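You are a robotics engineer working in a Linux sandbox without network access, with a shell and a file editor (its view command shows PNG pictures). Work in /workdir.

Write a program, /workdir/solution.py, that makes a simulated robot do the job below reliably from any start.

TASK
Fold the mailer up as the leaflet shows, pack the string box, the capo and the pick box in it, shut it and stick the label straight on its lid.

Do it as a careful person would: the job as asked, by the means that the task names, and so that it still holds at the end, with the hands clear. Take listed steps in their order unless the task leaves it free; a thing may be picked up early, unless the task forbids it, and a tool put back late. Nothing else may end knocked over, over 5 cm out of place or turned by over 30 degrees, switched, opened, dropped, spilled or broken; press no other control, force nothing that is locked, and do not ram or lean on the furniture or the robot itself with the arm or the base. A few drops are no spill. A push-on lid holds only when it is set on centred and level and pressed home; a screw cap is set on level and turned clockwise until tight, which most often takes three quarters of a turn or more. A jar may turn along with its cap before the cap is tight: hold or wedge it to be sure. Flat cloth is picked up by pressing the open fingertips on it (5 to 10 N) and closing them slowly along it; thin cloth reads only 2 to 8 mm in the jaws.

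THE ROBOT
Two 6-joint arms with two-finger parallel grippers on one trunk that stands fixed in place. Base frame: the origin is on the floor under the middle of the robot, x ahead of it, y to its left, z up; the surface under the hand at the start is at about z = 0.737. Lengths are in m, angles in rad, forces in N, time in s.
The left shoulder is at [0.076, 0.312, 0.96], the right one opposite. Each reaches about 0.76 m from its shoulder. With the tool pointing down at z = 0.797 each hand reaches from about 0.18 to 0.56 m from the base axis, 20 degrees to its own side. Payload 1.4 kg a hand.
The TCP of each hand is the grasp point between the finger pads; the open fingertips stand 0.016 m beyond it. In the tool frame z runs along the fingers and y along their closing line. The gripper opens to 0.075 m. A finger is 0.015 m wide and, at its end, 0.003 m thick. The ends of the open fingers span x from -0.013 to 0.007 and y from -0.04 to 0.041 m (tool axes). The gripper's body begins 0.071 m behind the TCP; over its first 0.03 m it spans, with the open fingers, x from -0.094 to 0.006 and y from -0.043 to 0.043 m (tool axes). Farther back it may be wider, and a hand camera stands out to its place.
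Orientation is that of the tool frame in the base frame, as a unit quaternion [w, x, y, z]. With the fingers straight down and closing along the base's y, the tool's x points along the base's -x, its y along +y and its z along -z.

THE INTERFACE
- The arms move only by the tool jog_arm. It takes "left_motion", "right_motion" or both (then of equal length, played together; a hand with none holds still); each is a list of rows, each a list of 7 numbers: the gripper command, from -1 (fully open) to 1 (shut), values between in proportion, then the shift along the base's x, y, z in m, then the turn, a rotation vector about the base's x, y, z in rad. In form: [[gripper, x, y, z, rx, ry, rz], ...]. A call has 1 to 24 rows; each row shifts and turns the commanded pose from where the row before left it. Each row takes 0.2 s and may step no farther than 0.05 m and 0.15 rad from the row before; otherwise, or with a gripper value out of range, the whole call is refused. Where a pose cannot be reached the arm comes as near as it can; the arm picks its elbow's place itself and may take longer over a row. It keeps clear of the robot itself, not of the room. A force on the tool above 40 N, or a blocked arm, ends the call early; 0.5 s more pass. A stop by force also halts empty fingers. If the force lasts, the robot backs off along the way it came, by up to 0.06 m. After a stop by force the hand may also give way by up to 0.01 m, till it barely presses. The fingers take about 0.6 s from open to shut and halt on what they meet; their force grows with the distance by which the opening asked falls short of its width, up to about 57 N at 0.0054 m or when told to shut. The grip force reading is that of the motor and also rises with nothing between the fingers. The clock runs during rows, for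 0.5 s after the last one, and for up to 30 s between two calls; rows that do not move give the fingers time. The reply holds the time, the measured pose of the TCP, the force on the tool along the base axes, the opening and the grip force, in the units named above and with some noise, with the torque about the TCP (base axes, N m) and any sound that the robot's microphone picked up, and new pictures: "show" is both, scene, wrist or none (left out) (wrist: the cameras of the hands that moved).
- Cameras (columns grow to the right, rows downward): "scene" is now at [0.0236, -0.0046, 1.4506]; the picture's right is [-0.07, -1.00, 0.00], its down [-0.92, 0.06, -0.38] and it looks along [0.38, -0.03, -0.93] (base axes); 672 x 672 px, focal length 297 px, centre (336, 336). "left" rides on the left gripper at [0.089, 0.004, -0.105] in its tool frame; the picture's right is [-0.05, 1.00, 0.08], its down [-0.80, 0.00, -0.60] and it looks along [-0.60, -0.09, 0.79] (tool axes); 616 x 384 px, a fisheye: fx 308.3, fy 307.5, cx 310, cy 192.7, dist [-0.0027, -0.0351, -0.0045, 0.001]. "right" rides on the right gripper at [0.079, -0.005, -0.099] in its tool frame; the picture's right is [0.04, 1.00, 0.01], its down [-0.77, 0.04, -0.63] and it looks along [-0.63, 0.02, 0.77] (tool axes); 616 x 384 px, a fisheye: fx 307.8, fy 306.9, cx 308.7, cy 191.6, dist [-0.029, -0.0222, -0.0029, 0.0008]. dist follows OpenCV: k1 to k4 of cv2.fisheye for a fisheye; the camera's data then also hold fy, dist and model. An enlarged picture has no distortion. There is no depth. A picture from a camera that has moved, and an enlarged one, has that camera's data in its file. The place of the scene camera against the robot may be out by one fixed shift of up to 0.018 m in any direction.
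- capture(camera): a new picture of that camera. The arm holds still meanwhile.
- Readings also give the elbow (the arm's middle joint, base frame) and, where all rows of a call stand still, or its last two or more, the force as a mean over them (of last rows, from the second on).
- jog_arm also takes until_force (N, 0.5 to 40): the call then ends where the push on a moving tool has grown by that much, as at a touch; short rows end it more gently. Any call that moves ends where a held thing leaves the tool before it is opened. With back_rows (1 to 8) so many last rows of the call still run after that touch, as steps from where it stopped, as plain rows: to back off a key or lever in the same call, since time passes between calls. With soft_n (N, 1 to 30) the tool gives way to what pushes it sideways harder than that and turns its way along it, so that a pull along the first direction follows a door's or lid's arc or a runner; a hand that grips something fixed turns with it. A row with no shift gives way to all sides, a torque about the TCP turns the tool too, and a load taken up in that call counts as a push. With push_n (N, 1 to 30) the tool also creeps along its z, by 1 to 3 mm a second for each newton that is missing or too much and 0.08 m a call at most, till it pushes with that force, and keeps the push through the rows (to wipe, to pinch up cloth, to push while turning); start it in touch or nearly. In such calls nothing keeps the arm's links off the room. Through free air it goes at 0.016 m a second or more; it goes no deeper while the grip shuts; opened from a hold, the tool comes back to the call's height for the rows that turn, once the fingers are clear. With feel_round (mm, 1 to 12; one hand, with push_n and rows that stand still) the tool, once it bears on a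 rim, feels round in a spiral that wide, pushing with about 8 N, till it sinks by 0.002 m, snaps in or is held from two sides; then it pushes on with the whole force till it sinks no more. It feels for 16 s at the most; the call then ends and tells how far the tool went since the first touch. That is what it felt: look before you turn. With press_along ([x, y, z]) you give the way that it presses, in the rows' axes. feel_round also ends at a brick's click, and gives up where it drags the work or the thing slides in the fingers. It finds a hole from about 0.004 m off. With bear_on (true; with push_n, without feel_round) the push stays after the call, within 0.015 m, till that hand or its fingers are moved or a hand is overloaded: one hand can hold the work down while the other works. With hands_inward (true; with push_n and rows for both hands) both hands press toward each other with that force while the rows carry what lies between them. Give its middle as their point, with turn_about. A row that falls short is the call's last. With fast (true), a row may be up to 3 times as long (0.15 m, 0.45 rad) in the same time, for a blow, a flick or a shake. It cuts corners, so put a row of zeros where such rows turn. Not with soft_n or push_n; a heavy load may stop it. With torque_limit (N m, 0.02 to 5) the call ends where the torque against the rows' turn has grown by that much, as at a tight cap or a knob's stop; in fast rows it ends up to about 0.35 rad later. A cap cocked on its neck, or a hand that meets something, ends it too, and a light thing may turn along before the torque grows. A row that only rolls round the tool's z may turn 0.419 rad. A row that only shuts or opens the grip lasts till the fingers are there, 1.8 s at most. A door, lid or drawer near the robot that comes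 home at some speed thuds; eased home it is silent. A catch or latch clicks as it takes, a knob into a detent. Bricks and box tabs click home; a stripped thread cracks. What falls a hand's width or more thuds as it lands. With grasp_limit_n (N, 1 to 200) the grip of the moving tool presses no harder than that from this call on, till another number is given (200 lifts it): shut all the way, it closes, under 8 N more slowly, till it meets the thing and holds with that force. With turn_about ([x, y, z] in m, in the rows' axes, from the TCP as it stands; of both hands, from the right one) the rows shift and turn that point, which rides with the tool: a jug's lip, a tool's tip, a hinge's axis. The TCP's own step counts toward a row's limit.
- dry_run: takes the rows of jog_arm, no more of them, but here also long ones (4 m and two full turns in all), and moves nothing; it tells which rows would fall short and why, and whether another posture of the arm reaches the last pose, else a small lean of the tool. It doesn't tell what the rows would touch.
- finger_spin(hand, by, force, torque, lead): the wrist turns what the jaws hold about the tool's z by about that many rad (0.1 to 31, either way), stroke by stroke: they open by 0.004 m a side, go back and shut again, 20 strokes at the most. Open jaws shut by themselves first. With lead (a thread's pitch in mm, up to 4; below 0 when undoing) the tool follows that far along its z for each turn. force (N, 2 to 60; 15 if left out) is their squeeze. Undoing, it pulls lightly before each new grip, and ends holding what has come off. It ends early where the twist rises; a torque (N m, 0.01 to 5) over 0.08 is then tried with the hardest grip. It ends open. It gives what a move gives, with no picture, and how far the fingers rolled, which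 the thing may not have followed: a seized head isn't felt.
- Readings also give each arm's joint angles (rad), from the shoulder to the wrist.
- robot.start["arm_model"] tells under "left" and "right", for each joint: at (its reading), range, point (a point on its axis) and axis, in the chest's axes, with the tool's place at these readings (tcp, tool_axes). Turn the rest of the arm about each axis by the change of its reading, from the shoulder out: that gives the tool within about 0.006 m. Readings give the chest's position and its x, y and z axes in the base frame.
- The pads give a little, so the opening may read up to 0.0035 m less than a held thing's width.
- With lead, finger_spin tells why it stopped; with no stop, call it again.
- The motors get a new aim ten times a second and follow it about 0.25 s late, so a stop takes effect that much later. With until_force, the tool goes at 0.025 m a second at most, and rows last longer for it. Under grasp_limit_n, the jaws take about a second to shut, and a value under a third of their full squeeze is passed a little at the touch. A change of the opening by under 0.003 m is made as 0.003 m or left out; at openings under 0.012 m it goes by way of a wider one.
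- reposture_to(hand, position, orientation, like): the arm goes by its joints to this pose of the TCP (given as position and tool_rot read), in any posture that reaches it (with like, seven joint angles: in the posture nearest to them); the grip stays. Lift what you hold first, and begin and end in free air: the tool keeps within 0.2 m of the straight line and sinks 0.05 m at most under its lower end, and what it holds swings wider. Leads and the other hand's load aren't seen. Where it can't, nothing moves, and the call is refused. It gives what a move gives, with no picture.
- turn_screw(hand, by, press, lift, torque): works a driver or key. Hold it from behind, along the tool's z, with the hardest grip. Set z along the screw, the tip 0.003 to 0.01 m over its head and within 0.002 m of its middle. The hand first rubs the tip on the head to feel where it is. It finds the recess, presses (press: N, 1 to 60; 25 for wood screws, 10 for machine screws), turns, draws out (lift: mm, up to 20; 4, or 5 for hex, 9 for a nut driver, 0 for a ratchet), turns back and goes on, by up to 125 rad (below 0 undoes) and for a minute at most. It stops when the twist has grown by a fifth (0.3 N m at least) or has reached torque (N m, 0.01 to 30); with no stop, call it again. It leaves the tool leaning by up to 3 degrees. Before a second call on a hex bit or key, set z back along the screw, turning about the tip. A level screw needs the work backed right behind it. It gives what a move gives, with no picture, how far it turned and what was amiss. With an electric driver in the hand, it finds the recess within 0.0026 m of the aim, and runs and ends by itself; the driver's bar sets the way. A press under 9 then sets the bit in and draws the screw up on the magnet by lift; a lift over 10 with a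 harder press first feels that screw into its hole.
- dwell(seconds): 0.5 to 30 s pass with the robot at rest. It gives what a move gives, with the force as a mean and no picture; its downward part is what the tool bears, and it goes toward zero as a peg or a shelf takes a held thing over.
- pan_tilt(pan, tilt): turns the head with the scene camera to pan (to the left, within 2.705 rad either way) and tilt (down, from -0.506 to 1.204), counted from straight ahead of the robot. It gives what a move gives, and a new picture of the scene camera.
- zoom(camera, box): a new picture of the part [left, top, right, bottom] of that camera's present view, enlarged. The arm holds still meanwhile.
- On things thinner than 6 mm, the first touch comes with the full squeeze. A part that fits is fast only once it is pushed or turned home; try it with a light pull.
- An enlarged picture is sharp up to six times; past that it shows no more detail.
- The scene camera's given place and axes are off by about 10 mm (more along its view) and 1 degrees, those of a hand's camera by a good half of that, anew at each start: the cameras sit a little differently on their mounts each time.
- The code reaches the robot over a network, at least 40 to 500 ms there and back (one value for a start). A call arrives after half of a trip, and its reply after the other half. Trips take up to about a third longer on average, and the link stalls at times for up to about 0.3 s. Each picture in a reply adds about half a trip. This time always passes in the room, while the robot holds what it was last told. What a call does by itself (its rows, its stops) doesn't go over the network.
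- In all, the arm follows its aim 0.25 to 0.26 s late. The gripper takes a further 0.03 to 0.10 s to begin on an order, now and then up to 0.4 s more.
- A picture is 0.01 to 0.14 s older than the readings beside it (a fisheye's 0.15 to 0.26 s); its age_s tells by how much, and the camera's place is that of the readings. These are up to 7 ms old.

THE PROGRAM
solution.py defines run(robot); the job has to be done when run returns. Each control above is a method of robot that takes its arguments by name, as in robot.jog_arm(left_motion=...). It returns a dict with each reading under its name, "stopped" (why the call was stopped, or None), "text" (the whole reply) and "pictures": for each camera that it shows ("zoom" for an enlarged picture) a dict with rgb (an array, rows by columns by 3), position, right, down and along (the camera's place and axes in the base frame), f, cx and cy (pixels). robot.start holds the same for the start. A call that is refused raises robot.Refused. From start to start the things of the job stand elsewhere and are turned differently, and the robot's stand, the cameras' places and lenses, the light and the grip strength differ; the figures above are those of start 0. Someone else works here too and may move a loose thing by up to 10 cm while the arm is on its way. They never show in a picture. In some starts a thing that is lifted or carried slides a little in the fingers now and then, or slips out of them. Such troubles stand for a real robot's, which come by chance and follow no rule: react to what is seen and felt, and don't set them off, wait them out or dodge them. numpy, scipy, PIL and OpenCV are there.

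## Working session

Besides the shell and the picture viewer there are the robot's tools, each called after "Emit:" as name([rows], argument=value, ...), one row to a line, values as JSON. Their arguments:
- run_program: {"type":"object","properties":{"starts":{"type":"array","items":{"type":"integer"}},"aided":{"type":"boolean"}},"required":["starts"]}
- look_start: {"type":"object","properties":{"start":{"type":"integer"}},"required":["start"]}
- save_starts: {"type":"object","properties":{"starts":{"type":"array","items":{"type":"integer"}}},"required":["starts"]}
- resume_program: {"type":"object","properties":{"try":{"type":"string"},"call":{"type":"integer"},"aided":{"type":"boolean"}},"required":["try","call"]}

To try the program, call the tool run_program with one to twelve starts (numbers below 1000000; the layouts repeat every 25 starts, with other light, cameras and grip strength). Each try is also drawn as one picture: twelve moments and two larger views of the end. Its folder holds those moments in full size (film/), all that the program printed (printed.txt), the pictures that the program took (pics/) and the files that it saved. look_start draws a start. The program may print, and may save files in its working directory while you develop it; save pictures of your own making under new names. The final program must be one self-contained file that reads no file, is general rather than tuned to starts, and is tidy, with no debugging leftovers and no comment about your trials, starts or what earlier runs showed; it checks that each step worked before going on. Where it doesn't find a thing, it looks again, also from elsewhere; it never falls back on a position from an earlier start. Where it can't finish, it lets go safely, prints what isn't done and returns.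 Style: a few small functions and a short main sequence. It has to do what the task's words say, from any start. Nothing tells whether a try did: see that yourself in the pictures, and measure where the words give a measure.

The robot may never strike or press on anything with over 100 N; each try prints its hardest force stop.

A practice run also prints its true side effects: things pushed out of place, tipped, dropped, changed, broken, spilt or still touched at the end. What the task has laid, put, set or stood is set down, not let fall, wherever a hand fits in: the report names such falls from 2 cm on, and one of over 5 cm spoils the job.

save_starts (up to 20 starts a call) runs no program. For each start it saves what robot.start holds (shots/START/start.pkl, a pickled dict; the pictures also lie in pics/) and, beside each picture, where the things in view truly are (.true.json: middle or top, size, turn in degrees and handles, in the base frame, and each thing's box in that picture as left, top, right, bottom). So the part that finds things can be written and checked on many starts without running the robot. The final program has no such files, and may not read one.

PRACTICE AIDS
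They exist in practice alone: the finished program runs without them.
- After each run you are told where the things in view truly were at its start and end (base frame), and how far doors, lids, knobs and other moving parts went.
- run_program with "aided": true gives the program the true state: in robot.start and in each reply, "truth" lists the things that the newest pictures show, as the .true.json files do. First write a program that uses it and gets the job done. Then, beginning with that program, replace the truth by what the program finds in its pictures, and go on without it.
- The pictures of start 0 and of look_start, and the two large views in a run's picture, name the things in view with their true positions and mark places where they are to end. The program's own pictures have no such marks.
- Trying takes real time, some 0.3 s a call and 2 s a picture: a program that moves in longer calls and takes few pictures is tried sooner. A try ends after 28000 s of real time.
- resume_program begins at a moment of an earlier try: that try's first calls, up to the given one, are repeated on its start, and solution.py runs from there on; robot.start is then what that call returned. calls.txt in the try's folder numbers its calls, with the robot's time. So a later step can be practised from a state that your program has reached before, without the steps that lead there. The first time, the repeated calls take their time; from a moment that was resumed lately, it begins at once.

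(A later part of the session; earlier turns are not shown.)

```bash
cd /workdir; wc src/*.py dev/dbg.py; cat src/a_geo.py src/b_model.py src/c_arm.py
```

```text
    74    326   2170 src/a_geo.py
    84    637   4450 src/b_model.py
   153   1160   8127 src/c_arm.py
   350   2596  19836 src/d_world.py
   277   1801  14969 src/e_rig.py
   183   1407  10637 src/f_find.py
   257   1648  12281 src/g_hold.py
   173   1249   9413 src/h_walls.py
   137   1024   8308 src/i_sides.py
    84    505   4160 src/j_pack.py
   108    725   5647 src/k_lid.py
    84    432   4000 src/l_label.py
    35    150   1383 src/m_main.py
   205    895  12634 dev/dbg.py
  2204  14555 118015 total
import re
from contextlib import suppress
from functools import cached_property, partial
from itertools import product
from typing import NamedTuple

import cv2
import numpy as np
from scipy.ndimage import map_coordinates
from scipy.spatial import cKDTree
from scipy.spatial.transform import Rotation

A = np.array
rad = np.radians
HANDS = LEFT, RIGHT = "left", "right"
SIDE = {LEFT: -1, RIGHT: 1}
OTHER = {LEFT: RIGHT, RIGHT: LEFT}
UP, LEVEL = A([0.0, 0.0, 1.0]), A([1.0, 1.0, 0.0])


class Trouble(Exception):
    """A step cannot be done or did not work."""


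class Doubt(Trouble):
    """A thing may have been moved; nothing has been tried yet."""


# ---------------------------------------------------------------- geometry

def unit(v):
    v = A(v, float)
    return v / np.linalg.norm(v, axis=-1, keepdims=True)


def short(value, wanted, scale):
    """A cost for falling short of what is wanted."""
    return (np.maximum(wanted - value, 0) / scale) ** 2


def rot(v):
    """Matrix of a rotation vector, or matrices of many."""
    v = A(v, float)
    return cv2.Rodrigues(v)[0] if v.ndim == 1 else Rotation.from_rotvec(v.reshape(-1, 3)).as_matrix().reshape(*v.shape, 3)


def rotvec(R):
    return cv2.Rodrigues(R)[0].ravel()


def motion(a, b):
    """The rigid motion (R, t) from one place (x, y, yaw) on the table to another."""
    R = rot(UP * (b - a))
    return R, (b - R @ a) * LEVEL


def frame(z, x=None, y=None):
    """Tool axes with the fingers along z and x (or else y) as near as may be to the way given."""
    z = unit(z)
    x = np.cross(y, z) if x is None else A(x, float)
    x = unit(x - z * (x @ z))
    return np.stack([x, np.cross(z, x), z], 1)


DOWN = frame([0, 0, -1], x=[-1, 0, 0])


def leaning(toward, tilt, roll):
    """Tool axes for a hand whose body leans by tilt toward a level direction, its camera rolled away from the robot."""
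    return rot(np.cross(UP, unit(toward)) * rad(tilt)) @ rot(UP * rad(roll)) @ DOWN


LEANS = [(tilt, leaning([np.cos(toward), np.sin(toward), 0], tilt, roll)) for tilt in (0, 15, 30, 43, 55)
         for toward in rad(np.arange(0, 360 if tilt else 1, 30)) for roll in range(-120, 121, 30)]
# ---------------------------------------------------------------- the mailer's cut pattern
# Mailer frame: origin under the middle of its floor, u to the right, v toward the lid, in mm.

CARD = 2.8


def mirrored(half):
    return half + [(-u, v) for u, v in half[::-1]]


def cut_pattern():
    """For each panel: its parent, a point of the crease between them, the crease's axis, its outline."""
    panels = {
        "floor": (None, (0, 0), (1, 0), mirrored([(98.4, -61.4), (98.4, 61.4)])),
        "front": ("floor", (0, -61.4), (-1, 0),
                  mirrored([(0, -106.5), (7, -109.4), (10.5, -116.4), (95, -116.4), (95, -61.4)])),
        "back": ("floor", (0, 61.4), (1, 0), mirrored([(95, 61.4), (95, 116.5)])),
        "lid": ("back", (0, 116.5), (1, 0), mirrored([(87, 116.5), (87, 236)])),
        "tuck": ("lid", (0, 236), (1, 0), mirrored([(82.4, 236), (82.4, 262), (80, 273), (72, 281.3), (61, 284)])),
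    }
    ear = [(95, 64), (149.5, 64), (152.2, 67), (152.2, 98.5), (128, 111.7), (95, 114.4)]
    wing = [(87, 118), (99, 122.5), (111.5, 133.5), (123.5, 151), (132.8, 170), (132.8, 212.8), (87, 228.6)]
    inner = [(213, 20), (216.2, 22), (216.2, 42.5), (213, 44.5), (213, 55.6), (160, 58.5)]
    for k, s in (("R", 1), ("L", -1)):
        for name, parent, u0, outline in (
                ("fear", "front", 95, [(u, -v) for u, v in ear[::-1]]),
                ("bear", "back", 95, ear),
                ("outer", "floor", 98.4, [(98.4, -62), (153.4, -62), (153.4, 62), (98.4, 62)]),
                ("top", "outer" + k, 153.4, [(153.4, -58.7), (160, -58.5), (160, 58.5), (153.4, 58.7)]),
                ("inner", "top" + k, 160, [(u, -v) for u, v in inner[::-1]] + inner),
                ("wing", "lid", 87, wing)):
            panels[name + k] = (parent, (s * u0, 0), (0, -s), [(s * u, v) for u, v in outline][::s])
    return panels


PANELS = cut_pattern()
CREASES = list(PANELS)[1:]
SLOTS = [[(a * u, b * v) for u, v in ((89.6, 19), (89.6, 45), (94, 45), (94, 19))][::a * b]
         for a in (1, -1) for b in (1, -1)]


def flat(points):
    """Points of the pattern as they lie in the unfolded card's middle plane (m)."""
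    return np.c_[A(points, float), np.full(len(points), CARD / 2)] / 1000


def fold(angles, R0=np.eye(3), t0=np.zeros(3)):
    """The rigid motion (R, t) of every panel for these crease angles."""
    out = {"floor": (R0, t0)}
    for name, angle in zip(CREASES, angles):
        parent, (u, v), (a, b), _ = PANELS[name]
        R, t = out[parent]
        r, c = rot([a * angle, b * angle, 0]), A([u, v, CARD / 2]) / 1000
        out[name] = (R @ r, t + R @ (c - r @ c))
    return out


def edge_samples(step=4):
    """Points along the pattern's edges: panel number, place, direction, and whether it is a crease or a slit."""
    outlines = [A(p[3], np.float32) for p in PANELS.values()]
    rows = []
    for k, poly in enumerate(outlines + [A(s, np.float32) for s in SLOTS]):
        for a, b in zip(poly, np.roll(poly, -1, 0)):
            length = np.linalg.norm(b - a)
            if length < 7:
                continue
            d, n = (b - a) / length, max(1, int((length - 4) / step))
            for s in 2 + (length - 4) * (np.arange(n) + 0.5) / n:
                p, slot = a + d * s, k >= len(outlines)
                near = [not slot and any(cv2.pointPolygonTest(o, (float(p[0] + d[1] * w), float(p[1] - d[0] * w)), False) >= 0
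                                         for o in outlines) for w in (0.3, 4)]
                rows.append((0 if slot else k, *p, *d, near[0], near[1] and not near[0]))
    rows = A(rows)
    return rows[:, 0].astype(int), flat(rows[:, 1:3]), np.c_[rows[:, 3:5], 0 * rows[:, 0]], rows[:, 5] > 0, rows[:, 6] > 0


EDGE_PANEL, EDGE_POINT, EDGE_WAY, EDGE_CREASE, EDGE_SLIT = edge_samples()
PANEL_POINTS = {name: np.r_[EDGE_POINT[EDGE_PANEL == k][::2],
                            flat(panel[3] + [(u, v) for u in range(-210, 211, 10) for v in range(-110, 290, 10)
                                             if cv2.pointPolygonTest(A(panel[3], np.float32), (u, v), False) > 0])]
                for k, (name, panel) in enumerate(PANELS.items())}
SIDES = {name: np.concatenate([np.stack([flat(poly), flat(poly[1:] + poly[:1])], 1) for poly in SLOTS * (name == "floor") + [panel[3]]])
         for name, panel in PANELS.items()}
SIDE_BENT = {name: cKDTree(EDGE_POINT[EDGE_CREASE]).query(sides.mean(1))[0] < 0.003 for name, sides in SIDES.items()}
# ---------------------------------------------------------------- arms and cameras

JOINTS = [0, 1, 3, 4, 5, 6]
TIP = A([-0.002, 0.0, 0.016])          # between the fingertips, from the TCP in tool axes
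STIFFNESS = A([70, 70, 70, 11, 11, 11])    # of the joints, N m per rad
SAG = rad([0, 0.05, 0.08, 0.55, 0.5, 0])   # how far the joints give, per N m
# Balls that cover a hand: x, y, z from the fingertips and radius (mm). The first two are the fingertips.
FINGER_BALLS = [(x, s * y, z, r) for x, y, z, r in (
    (0, 1, -4, 4), (1, 3, -17, 5), (-13, 3, -18, 5), (-1, 6, -34, 8), (-17, 6, -34, 7), (-31, 6, -36, 7),
    (-5, 10, -57, 12), (-28, 10, -57, 12), (-51, 10, -59, 12)) for s in (1, -1)]
HAND_BALLS = A(FINGER_BALLS + [(x, y, -94, 22) for x in (-11, -42, -73) for y in (-27, 27)] + [
    (-42, 0, -135, 34), (-42, 0, -180, 34), (91, 0, -130, 26), (40, 0, -138, 10)]) / 1000
BALL_SPREAD = np.sign(HAND_BALLS[:, 1]) * np.r_[np.full(len(FINGER_BALLS), 0.5), np.full(10, 0.22)]
RADII = np.r_[HAND_BALLS[:, 3], np.full(9, 0.038), 0.045, 0.045]


class Arm:
    """Kinematics of one arm, for one pose or many. Its poses are those of the point between the fingertips."""

    UPRIGHT = A([0, 0, 0, 0, np.pi / 2, 0])

    def __init__(self, start, hand):
        m, chest = start["arm_model"][hand], A(start["chest position"])
        self.at, self.range = A(m["at"])[JOINTS], A(m["range"])[JOINTS]
        self.points, self.axes = A(m["point"])[JOINTS] + chest, unit(A(m["axis"])[JOINTS])
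        self.R = Rotation.from_matrix(A(m["tool_axes"]).T).as_matrix()
        self.p = A(m["tcp"]) + chest + self.R @ TIP
        self.p, self.R, self.points, self.axes = self.forward(self.UPRIGHT)
        self.at = self.UPRIGHT
        self.points[4, 0] -= 0.026      # to the middle of that joint's motor

    def forward(self, q):
        """Tip, tool axes, and a point and the axis of every joint."""
        turns = rot(self.axes * (q - self.at)[..., None])
        R, t, points, axes = np.eye(3) + 0 * turns[..., 0, :, :], np.zeros(3), [], []
        for j, (c, a) in enumerate(zip(self.points, self.axes)):
            points.append(R @ c + t)
            axes.append(R @ a)
            R = R @ turns[..., j, :, :]
            t = points[-1] - R @ c
        return R @ self.p + t, R @ self.R, np.stack(points, -2), np.stack(axes, -2)

    def inverse(self, p, R):
        """Joint angles for a pose, whether or not the joints can turn that far."""
        base, shoulder, elbow, pitch = self.points[:4]
        centre = A([*self.points[5, :2], self.points[4, 2]])
        x, y, z = np.moveaxis(p - R @ (self.p - centre) - base, -1, 0)
        swing = np.arctan2(y, x)
        M = rot(-swing[..., None] * UP) @ R
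        dip = np.arctan2(M[..., 0, 2], M[..., 2, 2]) % (2 * np.pi)
        upper, fore, wrist, foot = (complex(d[2], d[0]) for d in (elbow - shoulder, pitch - elbow, centre - pitch, shoulder - base))
        span = z + 1j * np.hypot(x, y) - foot - wrist * np.exp(1j * dip)
        bend = np.arccos(np.clip((np.abs(span) ** 2 - abs(upper) ** 2 - abs(fore) ** 2) / (2 * abs(upper * fore)), -1, 1))
        bend = np.where(bend > 0.15, bend - np.angle(fore / upper), 0)
        lift = np.angle(span / (upper + fore * np.exp(1j * bend)))
        turns = [swing, lift, bend, dip - lift - bend, -np.arcsin(np.clip(M[..., 1, 2], -1, 1)), np.arctan2(M[..., 1, 0], M[..., 1, 1])]
        return self.UPRIGHT + np.stack(turns, -1) * np.sign(self.axes.sum(1))

    def slack(self, q):
        """How far the joints are from the ends of their ranges."""
        return np.minimum(q - self.range[:, 0], self.range[:, 1] - q).min(-1)

    def balls(self, q, gap):
        """Centres of the balls that cover the hand and the arm."""
        p, R, points, _ = self.forward(q)
        hand = HAND_BALLS[:, :3] + np.multiply.outer(gap, BALL_SPREAD)[..., None] * [0, 1, 0]
        links = [np.linspace(points[..., j, :], points[..., j + 1, :], n, axis=-2)[..., 1:, :] for j, n in ((1, 5), (2, 7))]
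        return np.concatenate([p[..., None, :] + hand @ np.swapaxes(R, -1, -2), *links, points[..., 4:5, :]], -2)

    def give(self, q, force):
        """How much farther the joints must be sent for the fingertips to press with this force."""
        p, _, points, axes = self.forward(q)
        return (np.cross(axes, p[..., None, :] - points) * force[..., None, :]).sum(-1) / STIFFNESS

    def sag(self, q):
        """How far the arm's own weight bends each joint."""
        p, R, points, axes = self.forward(q)
        centres = np.r_[(points[1:5] + points[2:6]) / 2, [p + R @ [-0.04, 0, -0.115]]]
        weights = np.outer([1.47, 0.98, 0.46, 0.4, 0.75], -9.81 * UP)
        return SAG * [axes[j] @ np.cross(centres - points[j], weights)[max(j - 1, 0):].sum(0) for j in range(6)]


def distance_apart(way, others):
    """The least distance between one arm's balls along a way and the other arm's along each of several ways.
    Ways of equal length are gone together, otherwise the shorter one first."""
    use, m, n = np.r_[0, 1, 12, 13, 16:len(RADII)], len(way), others.shape[1]
    steps = np.arange(m if m == n else m + n - 1)
    a = way[..., use, :].astype(np.float32)[np.clip(steps - (n - 1) * (n < m), 0, m - 1)]
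    b = others[..., use, :].astype(np.float32)[:, np.clip(steps - (m - 1) * (m < n), 0, n - 1)]
    square = (b ** 2).sum(-1)[..., None] + (a ** 2).sum(-1)[..., None, :] - b @ (2 * a.swapaxes(-1, -2))
    radii = np.r_[RADII[use][:-1], 0.03].astype(np.float32)       # the wrists' motors may come nearer than the rest
    return (np.sqrt(np.abs(square)) - np.add.outer(radii, radii)).min((1, 2, 3, 4))


class Camera:
    """A picture with its lens and its place."""

    def __init__(self, picture):
        self.rgb = picture["rgb"]
        self.p = A(picture["position"], float)
        self.R = Rotation.from_matrix(A([picture[k] for k in ("right", "down", "along")]).T).as_matrix()
        self.f = A([picture["f"], picture.get("fy", picture["f"])])
        self.centre = A([picture["cx"], picture["cy"]]) - 0.5
        self.lens = [*picture["dist"][::-1], 1] if picture.get("dist") is not None else None

    def project(self, X):
        d = (X - self.p) @ self.R
        if self.lens is None:
            return self.centre + self.f * d[..., :2] / np.maximum(d[..., 2:], 1e-3)
        r = np.linalg.norm(d[..., :2], axis=-1, keepdims=True) + 1e-12
        angle = np.minimum(np.arctan2(r, d[..., 2:]), 1.4)
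        return self.centre + self.f * d[..., :2] / r * angle * np.polyval(self.lens, angle ** 2)

    def ray(self, uv):
        xy = (A(uv, float) - self.centre) / self.f
        if self.lens is None:
            return unit(np.concatenate([xy, np.ones_like(xy[..., :1])], -1)) @ self.R.T
        angle = r = np.linalg.norm(xy, axis=-1, keepdims=True) + 1e-12
        for _ in range(8):
            angle = r / np.polyval(self.lens, angle ** 2)
        return np.concatenate([xy / r * np.sin(angle), np.cos(angle)], -1) @ self.R.T

    def on_level(self, uv, z):
        """Where the rays of these pixels meet the height z."""
        d = self.ray(uv)
        return self.p + d * (z - self.p[2]) / d[..., 2:]

    def sees(self, uv, border=4):
        inside = ((uv > border) & (uv < A(self.rgb.shape[1::-1]) - 1 - border)).all(-1)
        return inside if self.lens is None else inside & (np.linalg.norm((uv - self.centre) / self.f, axis=-1) < 0.93)


def sample(image, uv):
    return map_coordinates(image, [uv[..., 1], uv[..., 0]], order=1, mode="nearest")


def brownness(rgb):
    smooth = cv2.GaussianBlur(rgb.astype(np.float32), (0, 0), 0.7) + 8
    return np.log(smooth[..., 0] / smooth[..., 2])


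def whiteness(rgb):
    return np.log(cv2.GaussianBlur(rgb.astype(np.float32), (0, 0), 0.5).min(2) + 8)


def flutes(rgb):
    """The small dark spots that the card's flutes show on its cut faces."""
    light = np.log(cv2.GaussianBlur(rgb.astype(np.float32).mean(2), (0, 0), 0.7) + 8)
    return cv2.GaussianBlur(cv2.morphologyEx(light, cv2.MORPH_BLACKHAT, disc(7)), (0, 0), 1.5)


def disc(width):
    return cv2.getStructuringElement(cv2.MORPH_ELLIPSE, (int(width) | 1,) * 2)
```

```bash
cd /workdir; cat src/d_world.py src/e_rig.py
```

```text
# ---------------------------------------------------------------- what the pictures tell

def hand_blocks(gap):
    """Corners of the convex blocks that make up a hand, from the point between the fingertips (m)."""
    def block(*slices):
        return A([(x, y, z) for z, xs, ys in slices for x in xs for y in ys]) / 1000
    g = gap * 500
    return [block((0, (-6, 7), (s * g, s * (g + 2.5))), (-20, (-21, 7), (s * g, s * (g + 6))),
                  (-72, (-80, 7), (s * g, s * (g + 26))), (-87, (-90, 7), (s * g, s * (g + 26)))) for s in (1, -1)] + [
        block((-85, (-93, 9), (-max(45, g + 28), max(45, g + 28))), (-112, (-93, 9), (-45, 45))),
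        block((-112, (-75, -9), (-33, 33)), (-215, (-75, -9), (-33, 33))),
        block((-140, (-12, -10), (-7, 7)), (-152, (-12, -10), (-7, 7)), (-120, (85, 87), (-7, 7)), (-135, (95, 97), (-7, 7))),
        block((-108, (70, 112), (-22, 22)), (-152, (70, 112), (-22, 22)))]


HAND_CORNERS, CORNER_SPREAD = (np.concatenate(hand_blocks(gap))[np.r_[8:16, 24:64]] for gap in (0, 0.075))
CORNER_SPREAD = (CORNER_SPREAD - HAND_CORNERS) / 0.075
WIDE = 16, 10, 6, 4, 2.5, 2         # how far an edge is sought in each round of a fit, in pixels


class Outline(NamedTuple):
    """Edge samples in a picture: number, pixel, outward normal, offset from the card's middle plane, and whether a cut face shows."""
    k: np.ndarray
    uv: np.ndarray
    n: np.ndarray
    lift: np.ndarray
    cut: np.ndarray


class World:
    """A running estimate, with its covariance, of the arms' and cameras' errors and of the mailer's state."""

    OFFSET = {"left": slice(0, 6), "right": slice(6, 12)}           # joint offsets
    PLAY = {"left": slice(12, 18), "right": slice(18, 24)}          # the joints' play in the newest picture
    MOUNT = {"left": slice(24, 30), "right": slice(30, 36), "scene": slice(36, 42)}
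    BOX = slice(42, 48)                                             # x, y, z, two tilts, yaw
    PLACE = [42, 43, 47]                                            # x, y, yaw
    STAND = {"left": slice(48, 54), "right": slice(54, 60)}         # shift and turn of a whole arm
    FOLDS = slice(60, 60 + len(CREASES))
    SLIDES = np.eye(FOLDS.stop)[PLACE] * [[0.001], [0.001], [0.005]]        # the mailer's least moves on the table
    HOME = {"left": A([0.4, 0.28, 0.8]), "right": A([0.4, -0.28, 0.8])}     # where the readings are truest

    def __init__(self, arms):
        self.arms, self.locked = arms, []       # the creases that cannot move any more
        joints, mount, stand = rad([0.5, 0.5, 0.5, 2, 2, 2.2]), [0.004, 0.004, 0.008] + [0.007] * 3, [0.0025] * 3 + [0.005, 0.005, 0]
        spread = np.r_[joints, joints, np.zeros(12), mount, mount, 0.012, 0.012, 0.018, [0.015] * 3, np.zeros(6), stand, stand, np.zeros(len(CREASES))]
        self.x, ties = np.zeros(len(spread)), np.eye(len(spread))
        for hand, arm in arms.items():
            q = arm.inverse(self.HOME[hand], DOWN)
            p, _, points, axes = arm.forward(q)
            lever = np.cross(axes, points - p).T
            ties[self.STAND[hand], self.OFFSET[hand]][:3] = lever
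            self.x[self.STAND[hand]] = [*(lever @ arm.sag(q)), -0.0035 * SIDE[hand], -0.011, 0]
        self.P = ties * (spread ** 2 + 1e-12) @ ties.T

    def reset(self, index, value, spread):
        self.x[index] = value
        self.P[index, :] = self.P[:, index] = 0
        k = np.arange(len(self.x))[index]
        self.P[k, k] = np.square(spread) + 1e-12

    def loosen(self, shift=0.004, turn=2.0):
        """Allow for the mailer having slid on the table."""
        self.P[self.PLACE, self.PLACE] += A([shift, shift, rad(turn)]) ** 2

    def expect(self, **degrees):
        self.x = self.x + self.bending(**{name: angle - self.angle(name) for name, angle in degrees.items()})

    def fix(self, **degrees):
        self.expect(**degrees)
        self.locked += degrees

    def angle(self, name):
        return float(np.degrees(self.x[self.FOLDS][CREASES.index(name)]))

    def box(self, x=None):
        b = (self.x if x is None else x)[self.BOX]
        return rot([0, 0, b[5]]) @ rot([b[3], b[4], 0]), b[:3].copy()

    def place(self):
        return self.x[self.PLACE]

    def panels(self, x=None):
        return fold((self.x if x is None else x)[self.FOLDS], *self.box(x))

    def card(self, without=(), **degrees):
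        """Points all over the mailer, as it is and on the way to these crease angles."""
        now = self.x[self.FOLDS]
        later = [rad(degrees[name]) if name in degrees else angle for name, angle in zip(CREASES, now)]
        return np.concatenate([PANEL_POINTS[name] @ R.T + t for angles in np.linspace(now, later, 6 if degrees else 1)
                               for name, (R, t) in fold(angles, *self.box()).items() if name not in without])

    def true_pose(self, hand, q, p, R, x=None, bend=None):
        """Where something that rides on a hand truly is, given where the readings put it."""
        x = self.x if x is None else x
        arm = self.arms[hand]
        p0, R0 = arm.forward(q)[:2]
        p1, R1 = arm.forward(q + x[self.OFFSET[hand]] + x[self.PLAY[hand]] + (arm.sag(q) if bend is None else bend))[:2]
        home, shift, turn = self.HOME[hand], x[self.STAND[hand]][:3], rot(x[self.STAND[hand]][3:])
        return home + shift + turn @ (p1 + R1 @ R0.T @ (p - p0) - home), turn @ R1 @ R0.T @ R

    def joints_for(self, hand, p, R, force):
        """The joint commands that bring the fingertips to true poses and make them press, but for the arm's weight."""
        home, shift, turn = self.HOME[hand], self.x[self.STAND[hand]][:3], rot(self.x[self.STAND[hand]][3:])
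        q = self.arms[hand].inverse(home + (p - home - shift) @ turn, turn.T @ R)
        return q + self.arms[hand].give(q, force) - self.x[self.OFFSET[hand]]

    def aim(self, view, x=None):
        """Put a picture's camera where it truly was."""
        x = self.x if x is None else x
        p, R = view.told
        if view.name in HANDS:
            p, R = self.true_pose(view.name, view.q[view.name], p, R, x, view.bend)
        mount = x[self.MOUNT[view.name]]
        view.p, view.R = p + R @ mount[:3], R @ rot(mount[3:])
        return view

    def update(self, measure, active, weigh):
        """One step of an iterated Kalman filter; self.prior holds the belief before the measurement."""
        x0, P0 = self.prior
        miss = measure(self.x)
        J = np.zeros((len(miss), len(x0)))
        for k in active:
            J[:, k] = (measure(self.x + 1e-5 * (np.arange(len(x0)) == k)) - miss) / 1e-5
        step = np.zeros(len(x0))
        for _ in range(5):
            Jw = J.T * weigh(miss + J @ step)
            P = np.linalg.solve(np.eye(len(x0)) + P0 @ Jw @ J, P0)
            step = x0 - self.x - P @ Jw @ (miss + J @ (x0 - self.x))
        self.x, self.P = self.x + step, (P + P.T) / 2
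        return miss + J @ step

    def free(self, *slices):
        """The numbers in these parts of the state that are not known exactly."""
        k = np.concatenate([np.arange(len(self.x))[s] for s in slices])
        return k[np.diag(self.prior[1])[k] > 1e-10]

    def edges(self, x=None):
        """Points, directions and outward normals of the edge samples, and their panels' normals."""
        moves = list(self.panels(x).values())
        R, t = A([m[0] for m in moves])[EDGE_PANEL], A([m[1] for m in moves])[EDGE_PANEL]
        way = np.einsum("nij,nj->ni", R, EDGE_WAY)
        return np.einsum("nij,nj->ni", R, EDGE_POINT) + t, way, np.cross(way, R[:, :, 2]), R[:, :, 2]

    def card_along(self, origin, X):
        """For the rays from origin through X: how far along (X is at 1) they first meet a panel."""
        best = np.full(len(X), np.inf)
        for name, (R, t) in self.panels().items():
            o, d = (origin - t) @ R, (X - origin) @ R
            s = (CARD / 2000 - o[2]) / np.where(np.abs(d[:, 2]) < 1e-9, 1e-9, d[:, 2])
            hit, poly = (o[:2] + s[:, None] * d[:, :2]) * 1000, A(PANELS[name][3], float)
            a, b = poly[None], np.roll(poly, -1, 0)[None]
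            u, v = hit[:, :1], hit[:, 1:]
            crossed = ((a[..., 1] > v) != (b[..., 1] > v)) & (
                u < a[..., 0] + (v - a[..., 1]) * (b[..., 0] - a[..., 0]) / (b[..., 1] - a[..., 1] + 1e-9))
            best = np.where((crossed.sum(1) % 2 == 1) & (s > 0) & (s < best), s, best)
        return best

    def hand_mask(self, view):
        """The pixels of a picture that the hands and wrists may cover."""
        mask = np.zeros(view.rgb.shape[:2], np.uint8)
        for hand in HANDS:
            points = self.arms[hand].forward(view.q[hand] + self.x[self.OFFSET[hand]])[2] + self.x[self.STAND[hand]][:3]
            p, R = self.true_pose(hand, view.q[hand], *view.tools[hand])
            blocks = [p + b @ R.T for b in hand_blocks(view.gap[hand])[:3 if hand == view.name else None]]
            if hand != view.name:
                cube = A([(x, y, z) for x in (-1, 1) for y in (-1, 1) for z in (-1, 1)]) * 0.036
                blocks += [np.r_[points[j] + cube, points[j + 1] + cube] for j in (2, 3, 4)]
            for b in blocks:
                if (((b - view.p) @ view.R[:, 2]) > 0.005).all():
                    uv = np.clip(view.project(b), -5000, 5000)
                    cv2.fillConvexPoly(mask, cv2.convexHull(uv.astype(np.int32)), 1)
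        return cv2.dilate(mask, np.ones((7, 7), np.uint8))

    def outline_in(self, view):
        """The mailer's edge samples that a picture shows: those against the room and the cut faces that look at the camera."""
        X, way, out, normal = self.edges()
        uv = self.aim(view).project(X)
        along = unit(view.project(X + way * 1e-3) - uv + 1e-9)
        n = np.c_[along[:, 1], -along[:, 0]]
        n *= np.sign(((view.project(X + out * 1e-3) - uv) * n).sum(1) + 1e-9)[:, None]
        sight, reach = unit(view.p - X), np.linalg.norm(view.p - X, axis=1)
        facing, end_on = (normal * sight).sum(1), (out * sight).sum(1)
        cut = ~EDGE_CREASE & (end_on > 0.55) & (X[:, 2] > self.box()[1][2] + 0.007)
        lift = np.where(end_on > 0, -1 * EDGE_CREASE, 1) * np.sign(facing) * CARD / 2000
        if view.hands is None:
            view.hands = self.hand_mask(view)
        k = np.flatnonzero(view.sees(uv) & (sample(view.hands, uv) == 0))
        beyond = view.p + view.ray(uv[k] + n[k] * 0.003 * view.f[0] / reach[k, None])
        k = k[cut[k] | (np.abs(facing[k]) > 0.12) & (self.card_along(view.p, beyond) == np.inf)]
        k = k[(1 - self.card_along(view.p, X[k] - out[k] * 1e-3 * ~cut[k, None])) * reach[k] < 0.004]
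        return Outline(k, view.project(X[k] + normal[k] * lift[k, None]), n[k], lift[k, None], cut[k])

    def see(self, view, reaches=WIDE[1:], turn=0.0, least=0.55):
        """Fit the mailer's outline to a picture; tells whether at least that share of it was found."""
        own = [self.MOUNT[view.name]]
        if view.name in HANDS:
            self.reset(self.PLAY[view.name], 0, rad([0.15, 0.08, 0.08, 0.2, 0.15, 0.3]))
            own += [self.OFFSET[view.name], self.STAND[view.name], self.PLAY[view.name]]
        self.prior = self.x.copy(), self.P.copy()
        active = self.free(*own, self.BOX, self.FOLDS)
        self.x[own[0]][3:] += turn
        for reach in reaches:
            k, uv, n, lift, cut = self.outline_in(view)
            s = np.arange(-reach, reach + 0.1, 0.25)
            strength = view.edge_strength(uv + n * s[:, None, None], n, cut)
            best = strength.argmax(0)
            found = (strength.max(0) > 0.1) & (best > 0) & (best < len(s) - 1)
            target = uv + n * (s[best] - 0.2 * ~cut)[:, None]

            def measure(x):
                X, _, _, normal = self.edges(x)
                return ((self.aim(view, x).project(X[k] + normal[k] * lift) - target) * n).sum(1)[found]
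            miss = self.update(measure, active, lambda r: 0.5 / (1 + (r / (reach / 3)) ** 2) ** 2)
        found[found] = np.abs(miss) < 1.3
        view.marks, view.share = (uv, found), found.sum() / max(len(k), 40)
        if view.share < least:
            self.x, self.P = self.prior
        self.aim(view)
        return view.share >= least

    def search_turn(self, view):
        """The turn of a camera that best lays the mailer's outline on the picture."""
        (uv, n), brown, options = self.outline_in(view)[1:3], cv2.GaussianBlur(view.cues[0], (0, 0), 2), []
        shifts = np.stack(np.meshgrid(*[np.arange(-42, 43, 3)] * 2), -1).reshape(-1, 1, 2)
        for roll in rad(np.arange(-6, 7, 2)):
            rolled = view.project(view.p + view.ray(uv) @ rot(view.R[:, 2] * roll))
            score = np.clip(sample(brown, rolled + shifts - 4 * n) - sample(brown, rolled + shifts + 4 * n), 0, 0.35).sum(1)
            du, dv = shifts[score.argmax(), 0] / view.f
            options.append((score.max(), dv, -du, -roll))
        return A(max(options)[1:])

    def sketch(self, view):
        """The mailer's faces, creases and cut edges as a picture would show them, at half its size."""
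        canvas, shapes = np.zeros(view.clues.shape, np.uint8), [SIDES[name] @ R.T + t for name, (R, t) in self.panels().items()]
        eye = self.aim(view).p
        for name, shape in sorted(zip(PANELS, shapes), key=lambda s: (3 * s[1][..., 2] - np.linalg.norm(s[1] - eye, axis=-1)).mean()):
            lines, bent, slots = np.int32(view.project(shape) * 8 - 3.5), SIDE_BENT[name], 4 * len(SLOTS) * (name == "floor")
            cv2.fillPoly(canvas, [lines[slots:, 0].copy()], (255, 0, 0), cv2.LINE_AA, 4)
            cv2.polylines(canvas, list(lines[bent]), False, (160, 255, 0), 1, cv2.LINE_AA, 4)
            cv2.polylines(canvas, list(lines[~bent]), False, (160, 0, 255), 1, cv2.LINE_AA, 4)
        return canvas

    def search(self, view, changes, price=0.0):
        """Make that one of these changes to the state by which the mailer best fits a picture; each has its price."""
        if view.hands is None:
            view.hands = self.hand_mask(self.aim(view))
        clues, start, scores = view.clues * (view.hands[::2, ::2, None] == 0), self.x.copy(), []
        for change in changes:
            self.x = start + change
            scores.append(np.vdot(self.sketch(view).astype(np.float32), clues) / 255)
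        self.x = start + changes[(A(scores) - price).argmax()]

    def nudge(self, view, ways, scales):
        """Search along each of these ways through the state in turn, in ever finer steps."""
        for scale, way in product(scales, ways):
            steps = np.arange(-4, 5) * scale
            self.search(view, np.outer(steps, way), 0.5 * np.abs(steps))

    def bending(self, **degrees):
        """The change of the state that bends these creases by so much."""
        return np.r_[np.zeros(self.FOLDS.start), rad([degrees.get(name, 0) for name in CREASES])]

    def search_folds(self, view, choices):
        """Of the angles to choose from for each crease, take those that best fit a picture."""
        bends = A(list(product(*choices.values()))) - [self.angle(name) for name in choices]
< truncated lines 267-351 >
...---- moving

OPEN = 0.075
TRUNK_CORNER = A([0.185, -0.5, 0.868])


class Pose(NamedTuple):
    """A waypoint: the point between the fingertips, the tool's axes, the opening and the force to press with."""
    p: np.ndarray
    R: np.ndarray
    gap: float = 0.0
    force: np.ndarray = np.zeros(3)

    def toward(self, other, share):
        return Pose(self.p + (other.p - self.p) * share, rot(rotvec(other.R @ self.R.T) * share) @ self.R,
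                    other.gap, self.force + (other.force - self.force) * share)

    def moved(self, by=0.0, **changes):
        return self._replace(p=self.p + by, **changes)

    def eased(self, by=0.0, **changes):
        """The pose without its force."""
        return self.moved(by, force=np.zeros(3), **changes)

    def back(self, distance, **changes):
        """The pose drawn back along the fingers."""
        return self.eased(-distance * self.R[:, 2], **changes)

    def carried(self, R, t):
        return Pose(R @ self.p + t, R @ self.R, self.gap, R @ self.force)


class Way(list):
    """Waypoints in named stretches."""

    def __init__(self, **stretches):
        super().__init__(pose for stretch in stretches.values() for pose in stretch)
        vars(self).update(stretches)

    def carried(self, R, t):
        return Way(**{name: [pose.carried(R, t) for pose in stretch] for name, stretch in vars(self).items()})


class Block(NamedTuple):
    middle: np.ndarray
    axes: np.ndarray
    half: np.ndarray

    def distance(self, points):
        beyond = np.abs((points - self.middle) @ self.axes) - self.half
        return np.linalg.norm(np.maximum(beyond, 0), axis=-1) + np.minimum(beyond.max(-1), 0)


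class Rig:
    """The robot, moved by true fingertip poses."""

    sounds = ""

    def __init__(self, robot):
        self.robot, self.now = robot, dict(robot.start)
        self.arms = {h: Arm(self.now, h) for h in HANDS}
        self.world = World(self.arms)
        self.sent = {h: read_pose(self.now, h) for h in HANDS}      # the command, as the readings would give it
        self.goal = {h: Pose(*self.sent[h], OPEN) for h in HANDS}   # where the fingertips are meant to be
        self.obstacles = {"robot": Block(TRUNK_CORNER * UP, np.eye(3), np.abs([*TRUNK_CORNER[:2], 0.035]))}
        self.table = Block(np.zeros(3), np.eye(3), A([2, 2, 2]))    # the space over the table, until its edge is seen
        self.trim = {h: np.zeros(3) for h in HANDS}                 # what is added to make up for friction
        self.exits = {}                                             # the ways by which hands let go of what they hold
        self.doubts = []                                            # places where a thing was not seen past the arms

    def call(self, control, **arguments):
        self.now.update(getattr(self.robot, control)(**arguments))
        self.sounds += "".join(re.findall(r"heard:.*", self.now["text"]))
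        return self.now

    def heard(self, sound):
        """How often this was heard since the last asking."""
        count, self.sounds = self.sounds.count(sound), ""
        return count

    def gap(self, hand):
        return self.now[hand + "_finger_gap"]

    def joints(self, hand):
        return A(self.now[hand + "_joint angles"])[JOINTS]

    def pose(self, hand):
        self.world.reset(self.world.PLAY[hand], 0, 0)
        return self.world.true_pose(hand, self.joints(hand), *read_pose(self.now, hand))

    def command_for(self, hand, pose):
        """The command that brings the fingertips to a true pose and makes them press as wanted."""
        arm, q = self.arms[hand], self.world.joints_for(hand, pose.p, pose.R, pose.force)
        q -= arm.sag(q)
        if arm.slack(q) < -0.03:
            raise Trouble(f"the {hand} hand cannot reach {np.round(pose.p, 3).tolist()}")
        return arm.forward(np.clip(q, arm.range[:, 0] + 0.01, arm.range[:, 1] - 0.01))[:2]

    def interpolate(self, ways, step, turn, last):
        """Cut the hands' ways into steps that they take together."""
        steps = {h: [] for h in ways}
        for k in range(max(map(len, ways.values()))):
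            to = {h: way[min(k, len(way) - 1)] for h, way in ways.items()}
            n = max(max((np.linalg.norm(to[h].p - last[h].p) + 0.002 * np.linalg.norm(to[h].force - last[h].force)) / step,
                        np.linalg.norm(rotvec(to[h].R @ last[h].R.T)) / turn, k == 0 or to[h].gap != last[h].gap) for h in ways)
            for h in ways:
                steps[h] += [last[h].toward(to[h], s) for s in np.linspace(0, 1, int(np.ceil(n - 1e-3)) + 1)[1:]]
            last = to
        return steps

    def rows(self, hand, poses):
        """The rows that take a hand's command through these poses."""
        rows = []
        for pose, (p1, R1) in [(pose, self.command_for(hand, pose.moved(self.trim[hand]))) for pose in poses]:
            p0, R0 = self.sent[hand]
            shift, spin = p1 - R1 @ TIP - (p0 - R0 @ TIP), rotvec(R1 @ R0.T)
            shift, spin = shift / max(1, np.linalg.norm(shift) / 0.0499), spin / max(1, np.linalg.norm(spin) / 0.1499)
            self.sent[hand], self.goal[hand] = (p0 - R0 @ TIP + shift + rot(spin) @ R0 @ TIP, rot(spin) @ R0), pose
            rows.append([float(n) for n in (1 - 2 * pose.gap / OPEN, *shift, *spin)])
        return rows

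    def move(self, ways, step=0.035, turn=0.13, wait=0, **options):
        """Take the hands along their waypoints. A stop takes both hands' commands back to where they are."""
        steps = {h: way + way[-1:] * wait for h, way in self.interpolate(ways, step, turn, self.goal).items()}
        while any(steps.values()):
            self.call("jog_arm", **{h + "_motion": self.rows(h, way[:24]) for h, way in steps.items()}, **options)
            done, stopped = 24, self.now["stopped"]
            if stopped or "out of reach" in self.now["text"]:
                meant = dict(self.goal)
                for h in HANDS:
                    if stopped or h + " hand out of reach" in self.now["text"]:
                        self.sent[h], self.goal[h] = read_pose(self.now, h), Pose(*self.pose(h), meant[h].gap)
                        self.trim[h] = np.zeros(3)
                slip = re.search(r"row (\d+).*left the tool", stopped or "")
                if not slip:
                    raise Trouble("an arm was stopped on its way")
                done = int(slip[1])
                self.move({h: [steps[h][done - 1] if h in steps else meant[h]] for h in HANDS}, step=0.015)
            steps = {h: way[done:] for h, way in steps.items()}

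    def push(self, hand, way, **options):
        """Move a hand that pushes the card, while the hand that holds the card down pushes back."""
        hold = self.goal[OTHER[hand]]
        self.move({hand: way, OTHER[hand]: [hold.moved(force=hold.force * UP - 0.8 * pose.force * LEVEL) for pose in way]}, **options)

    def settle(self, *hands, within=0.0015, most=0.008):
        """Make up for the joints' friction; a hand that presses down keeps its height."""
        for _ in range(4):
            miss = {h: (self.goal[h].p - self.pose(h)[0]) * (LEVEL if self.goal[h].force.any() else 1) for h in hands}
            miss = {h: m for h, m in miss.items() if np.linalg.norm(m) > within}
            if not miss:
                return
            for h in miss:
                self.trim[h] = np.clip(self.trim[h] + miss[h], -most, most)
            self.move({h: [self.goal[h]] for h in miss})

    def track(self, hand, way, stride=0.014, most=0.03):
        """Push card along waypoints, making up for what the hand stays behind, while the other hand holds against it."""
        other, path = OTHER[hand], self.interpolate({hand: way}, stride / 8, 0.035, self.goal)[hand]
        places, (p0, R0) = A([pose.p for pose in path]), self.pose(other)
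        reached, stalls, drift = 0, 0, np.zeros(3)
        while reached < len(path) - 2 and stalls < 4:
            aim = min(reached + 8, len(path) - 1)
            self.push(hand, [path[aim].moved(drift)], step=stride / 1.5)
            p1, R1 = self.pose(other)
            drift = (p1 - p0 + np.cross(rotvec(R1 @ R0.T) * UP, places[aim] - p0) * (self.gap(other) > 0.001)) * LEVEL
            trim = self.trim[hand] + 0.8 * (self.goal[hand].p - self.pose(hand)[0])
            self.trim[hand] = trim / max(1, np.linalg.norm(trim) / most)
            misses = np.linalg.norm(places[reached:aim + 1] + drift - self.pose(hand)[0], axis=1)
            gain = (misses - 1e-4 * np.arange(len(misses))).argmin()
            reached, stalls = reached + gain, 0 if gain else stalls + 1
            self.watch(hand, drift)
        self.world.x[self.world.BOX][:3] += (self.pose(other)[0] - p0) * LEVEL

    def watch(self, hand, drift):
        pass

    def room(self, points):
        return np.min([block.distance(points) for block in self.obstacles.values()], 0)

    def rate(self, hand, options, card, tips=0.0):
        """Costs and ball centres of a hand's options (dislike, waypoints). Fingertips that are to touch nothing need that much room."""
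        arm, first, radii = self.arms[hand], 0 if tips else 2, np.maximum(RADII, tips * (np.arange(len(RADII)) < 2))
        p, R, gap, force = (A([[pose[k] for pose in way] for _, way in options]) for k in range(4))
        q, sent = arm.inverse(p, R), self.world.joints_for(hand, p, R, force)
        slack, centres = np.minimum(arm.slack(q), arm.slack(sent)).min(1), arm.balls(q, gap)
        lowest = (R[:, :, 2] @ HAND_CORNERS.T + gap[..., None] * (R[:, :, 2] @ CORNER_SPREAD.T)).min(2) + p[..., 2]
        support = np.where(force[..., 2] < -1, -self.table.distance(p), 1)
        room = np.min([2 * (lowest - self.at(0, 0, 4)[2]), (self.room(centres) - radii).min(2), support], (0, 2))
        cost, fit = np.full(len(options), np.inf), (slack > 0.01) & (room > -0.003)
        near = (cKDTree(card).query(centres[fit, :, first:], distance_upper_bound=0.06 + tips)[0] - radii[first:]).min(2)
        cost[fit] = (short(near, 0.001, 0.0015) + short(near, 0.008, 0.005) + short(near, 0.035, 0.025) * (tips > 0)).sum(1)
        cost += A([o[0] for o in options]) + short(room, 0.02, 0.006) + short(slack, 0.2, 0.07)
        return cost, np.stack([centres, arm.balls(sent, gap)], 2)

    def weigh(self, plans, tips=0.0, least=np.inf):
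        """The least cost of the hands' plans (options, card to keep clear of) together, and the ways that have it."""
        plans, rated, ways = {**plans, **{h: ([(0, [self.goal[h]])], None) for h in HANDS if h not in plans}}, [], None
        for hand, (options, card) in plans.items():
            cost, balls = self.rate(hand, options, [-UP] if card is None else card, tips)
            rated.append((hand, np.zeros(1) if card is None else cost, balls))
            if rated[-1][1].min() >= least:
                return np.inf, None
        (one, cost1, balls1), (two, cost2, balls2) = sorted(rated, key=lambda r: len(r[1]))
        for i in np.argsort(cost1)[:30]:
            for rivals in np.array_split(np.argsort(cost2), 1 + len(cost2) // 100):
                rivals = rivals[cost1[i] + cost2[rivals] < least]
                if not len(rivals):
                    break
                apart = distance_apart(balls1[i], balls2[rivals])
                cost = np.where(apart > -0.003, cost1[i] + cost2[rivals] + short(apart, 0.04, 0.006), np.inf)
                if cost.min() < least:
                    least, ways = cost.min(), {one: plans[one][0][i][1], two: plans[two][0][rivals[cost.argmin()]][1]}
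        return (least, ways) if ways else (np.inf, None)

    def best(self, plans, tips=0.0):
        ways = self.weigh(plans, tips)[1]
        if not ways:
            raise Trouble("the arms have no room for a move")
        return {h: ways[h] for h in plans}

    def travel(self, targets, tips=0.004):
        """Take the hands to these poses through free air, with that much room for the fingertips and what they hold."""
        def ways(hand):
            arm, a, b = self.arms[hand], self.goal[hand], targets[hand]
            q0, q1 = arm.inverse(a.p, a.R), arm.inverse(b.p, b.R)
            line = q0 + np.outer(np.interp(range(1, 27), (4, 23), (0, 1)), q1 - q0)
            for lift, aside, fold_in in product((0, 0.07, 0.15, 0.25, 0.4, 0.6), (0, 0.15, 0.35), (0, 0.5, 1)):
                detour = A([-aside, -lift * (1 + fold_in), lift * fold_in * 1.2, 0, 0, 0])
                q = np.clip(line + np.outer(np.interp(range(1, 27), (0, 6, 21, 27), (0, 1, 1, 0)), detour),
                            np.minimum(line, arm.range[:, 0] + 0.15), np.maximum(line, arm.range[:, 1] - 0.15))
                yield 4 * np.abs(detour).sum(), [*map(Pose, *arm.forward(q)[:2], [a.gap] * 12 + [b.gap] * 14), b]
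        moving = [h for h in targets if not np.allclose(targets[h].p, self.goal[h].p)]
        if moving:
            self.trim.update({h: np.zeros(3) for h in moving})
            best = self.best({h: (list(ways(h)), self.world.card()) for h in moving}, tips)
            self.move({h: way[2::3] for h, way in best.items()}, step=0.045, turn=0.145)

    def parked(self, hand, swing=0.9):
        """A pose out of the head's sight of the table, turned as near to this far outward as there is room."""
        options = [(3 * abs(angle - swing), [Pose(self.arms[hand].points[0] * LEVEL + turn @ [0.235, 0, 0.95], turn @ DOWN, OPEN)])
                   for angle in np.arange(-0.7, 1.3, 0.1) for turn in [rot(-UP * SIDE[hand] * angle)]]
        return options[self.rate(hand, options, [-UP])[0].argmin()][1][0]

    def park(self, swing=0.9):
        self.travel({h: self.parked(h, swing) for h in HANDS})

    def view(self, name):
        self.call("dwell", seconds=0.5)
        return self.world.aim(View(self.call("capture", camera=name)["pictures"][name], name, self.now, self.arms))

    def close_view(self, centre, half):
        """An enlarged picture of the scene around a point."""
        head = self.head
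        head.p, head.R = head.told
        uv, size = head.project(centre), head.f[0] * half / ((centre - head.p) @ head.R[:, 2])
        corner = np.clip(uv - size, 0, A(head.rgb.shape[1::-1]) - 1 - 2 * size).astype(int)
        box = [int(n) for n in (*corner, *(corner + int(2 * size)))]
        return self.world.aim(View(self.call("zoom", camera="scene", box=box)["pictures"]["zoom"], "scene", self.now, self.arms))

    def turn_head(self, pan, tilt):
        self.head = View(self.call("pan_tilt", pan=pan, tilt=tilt)["pictures"]["scene"], "scene", self.now, self.arms)
        return self.head

    # Places and ways in the mailer's frame (mm, degrees).

    def at(self, u, v, w=0):
        R, t = self.world.box()
        return t + R @ A([u, v, w]) / 1000

    def way(self, u, v, w=0):
        return self.world.box()[0] @ unit([u, v, w])

    def local(self, p):
        R, t = self.world.box()
        return (p - t) @ R * 1000
```

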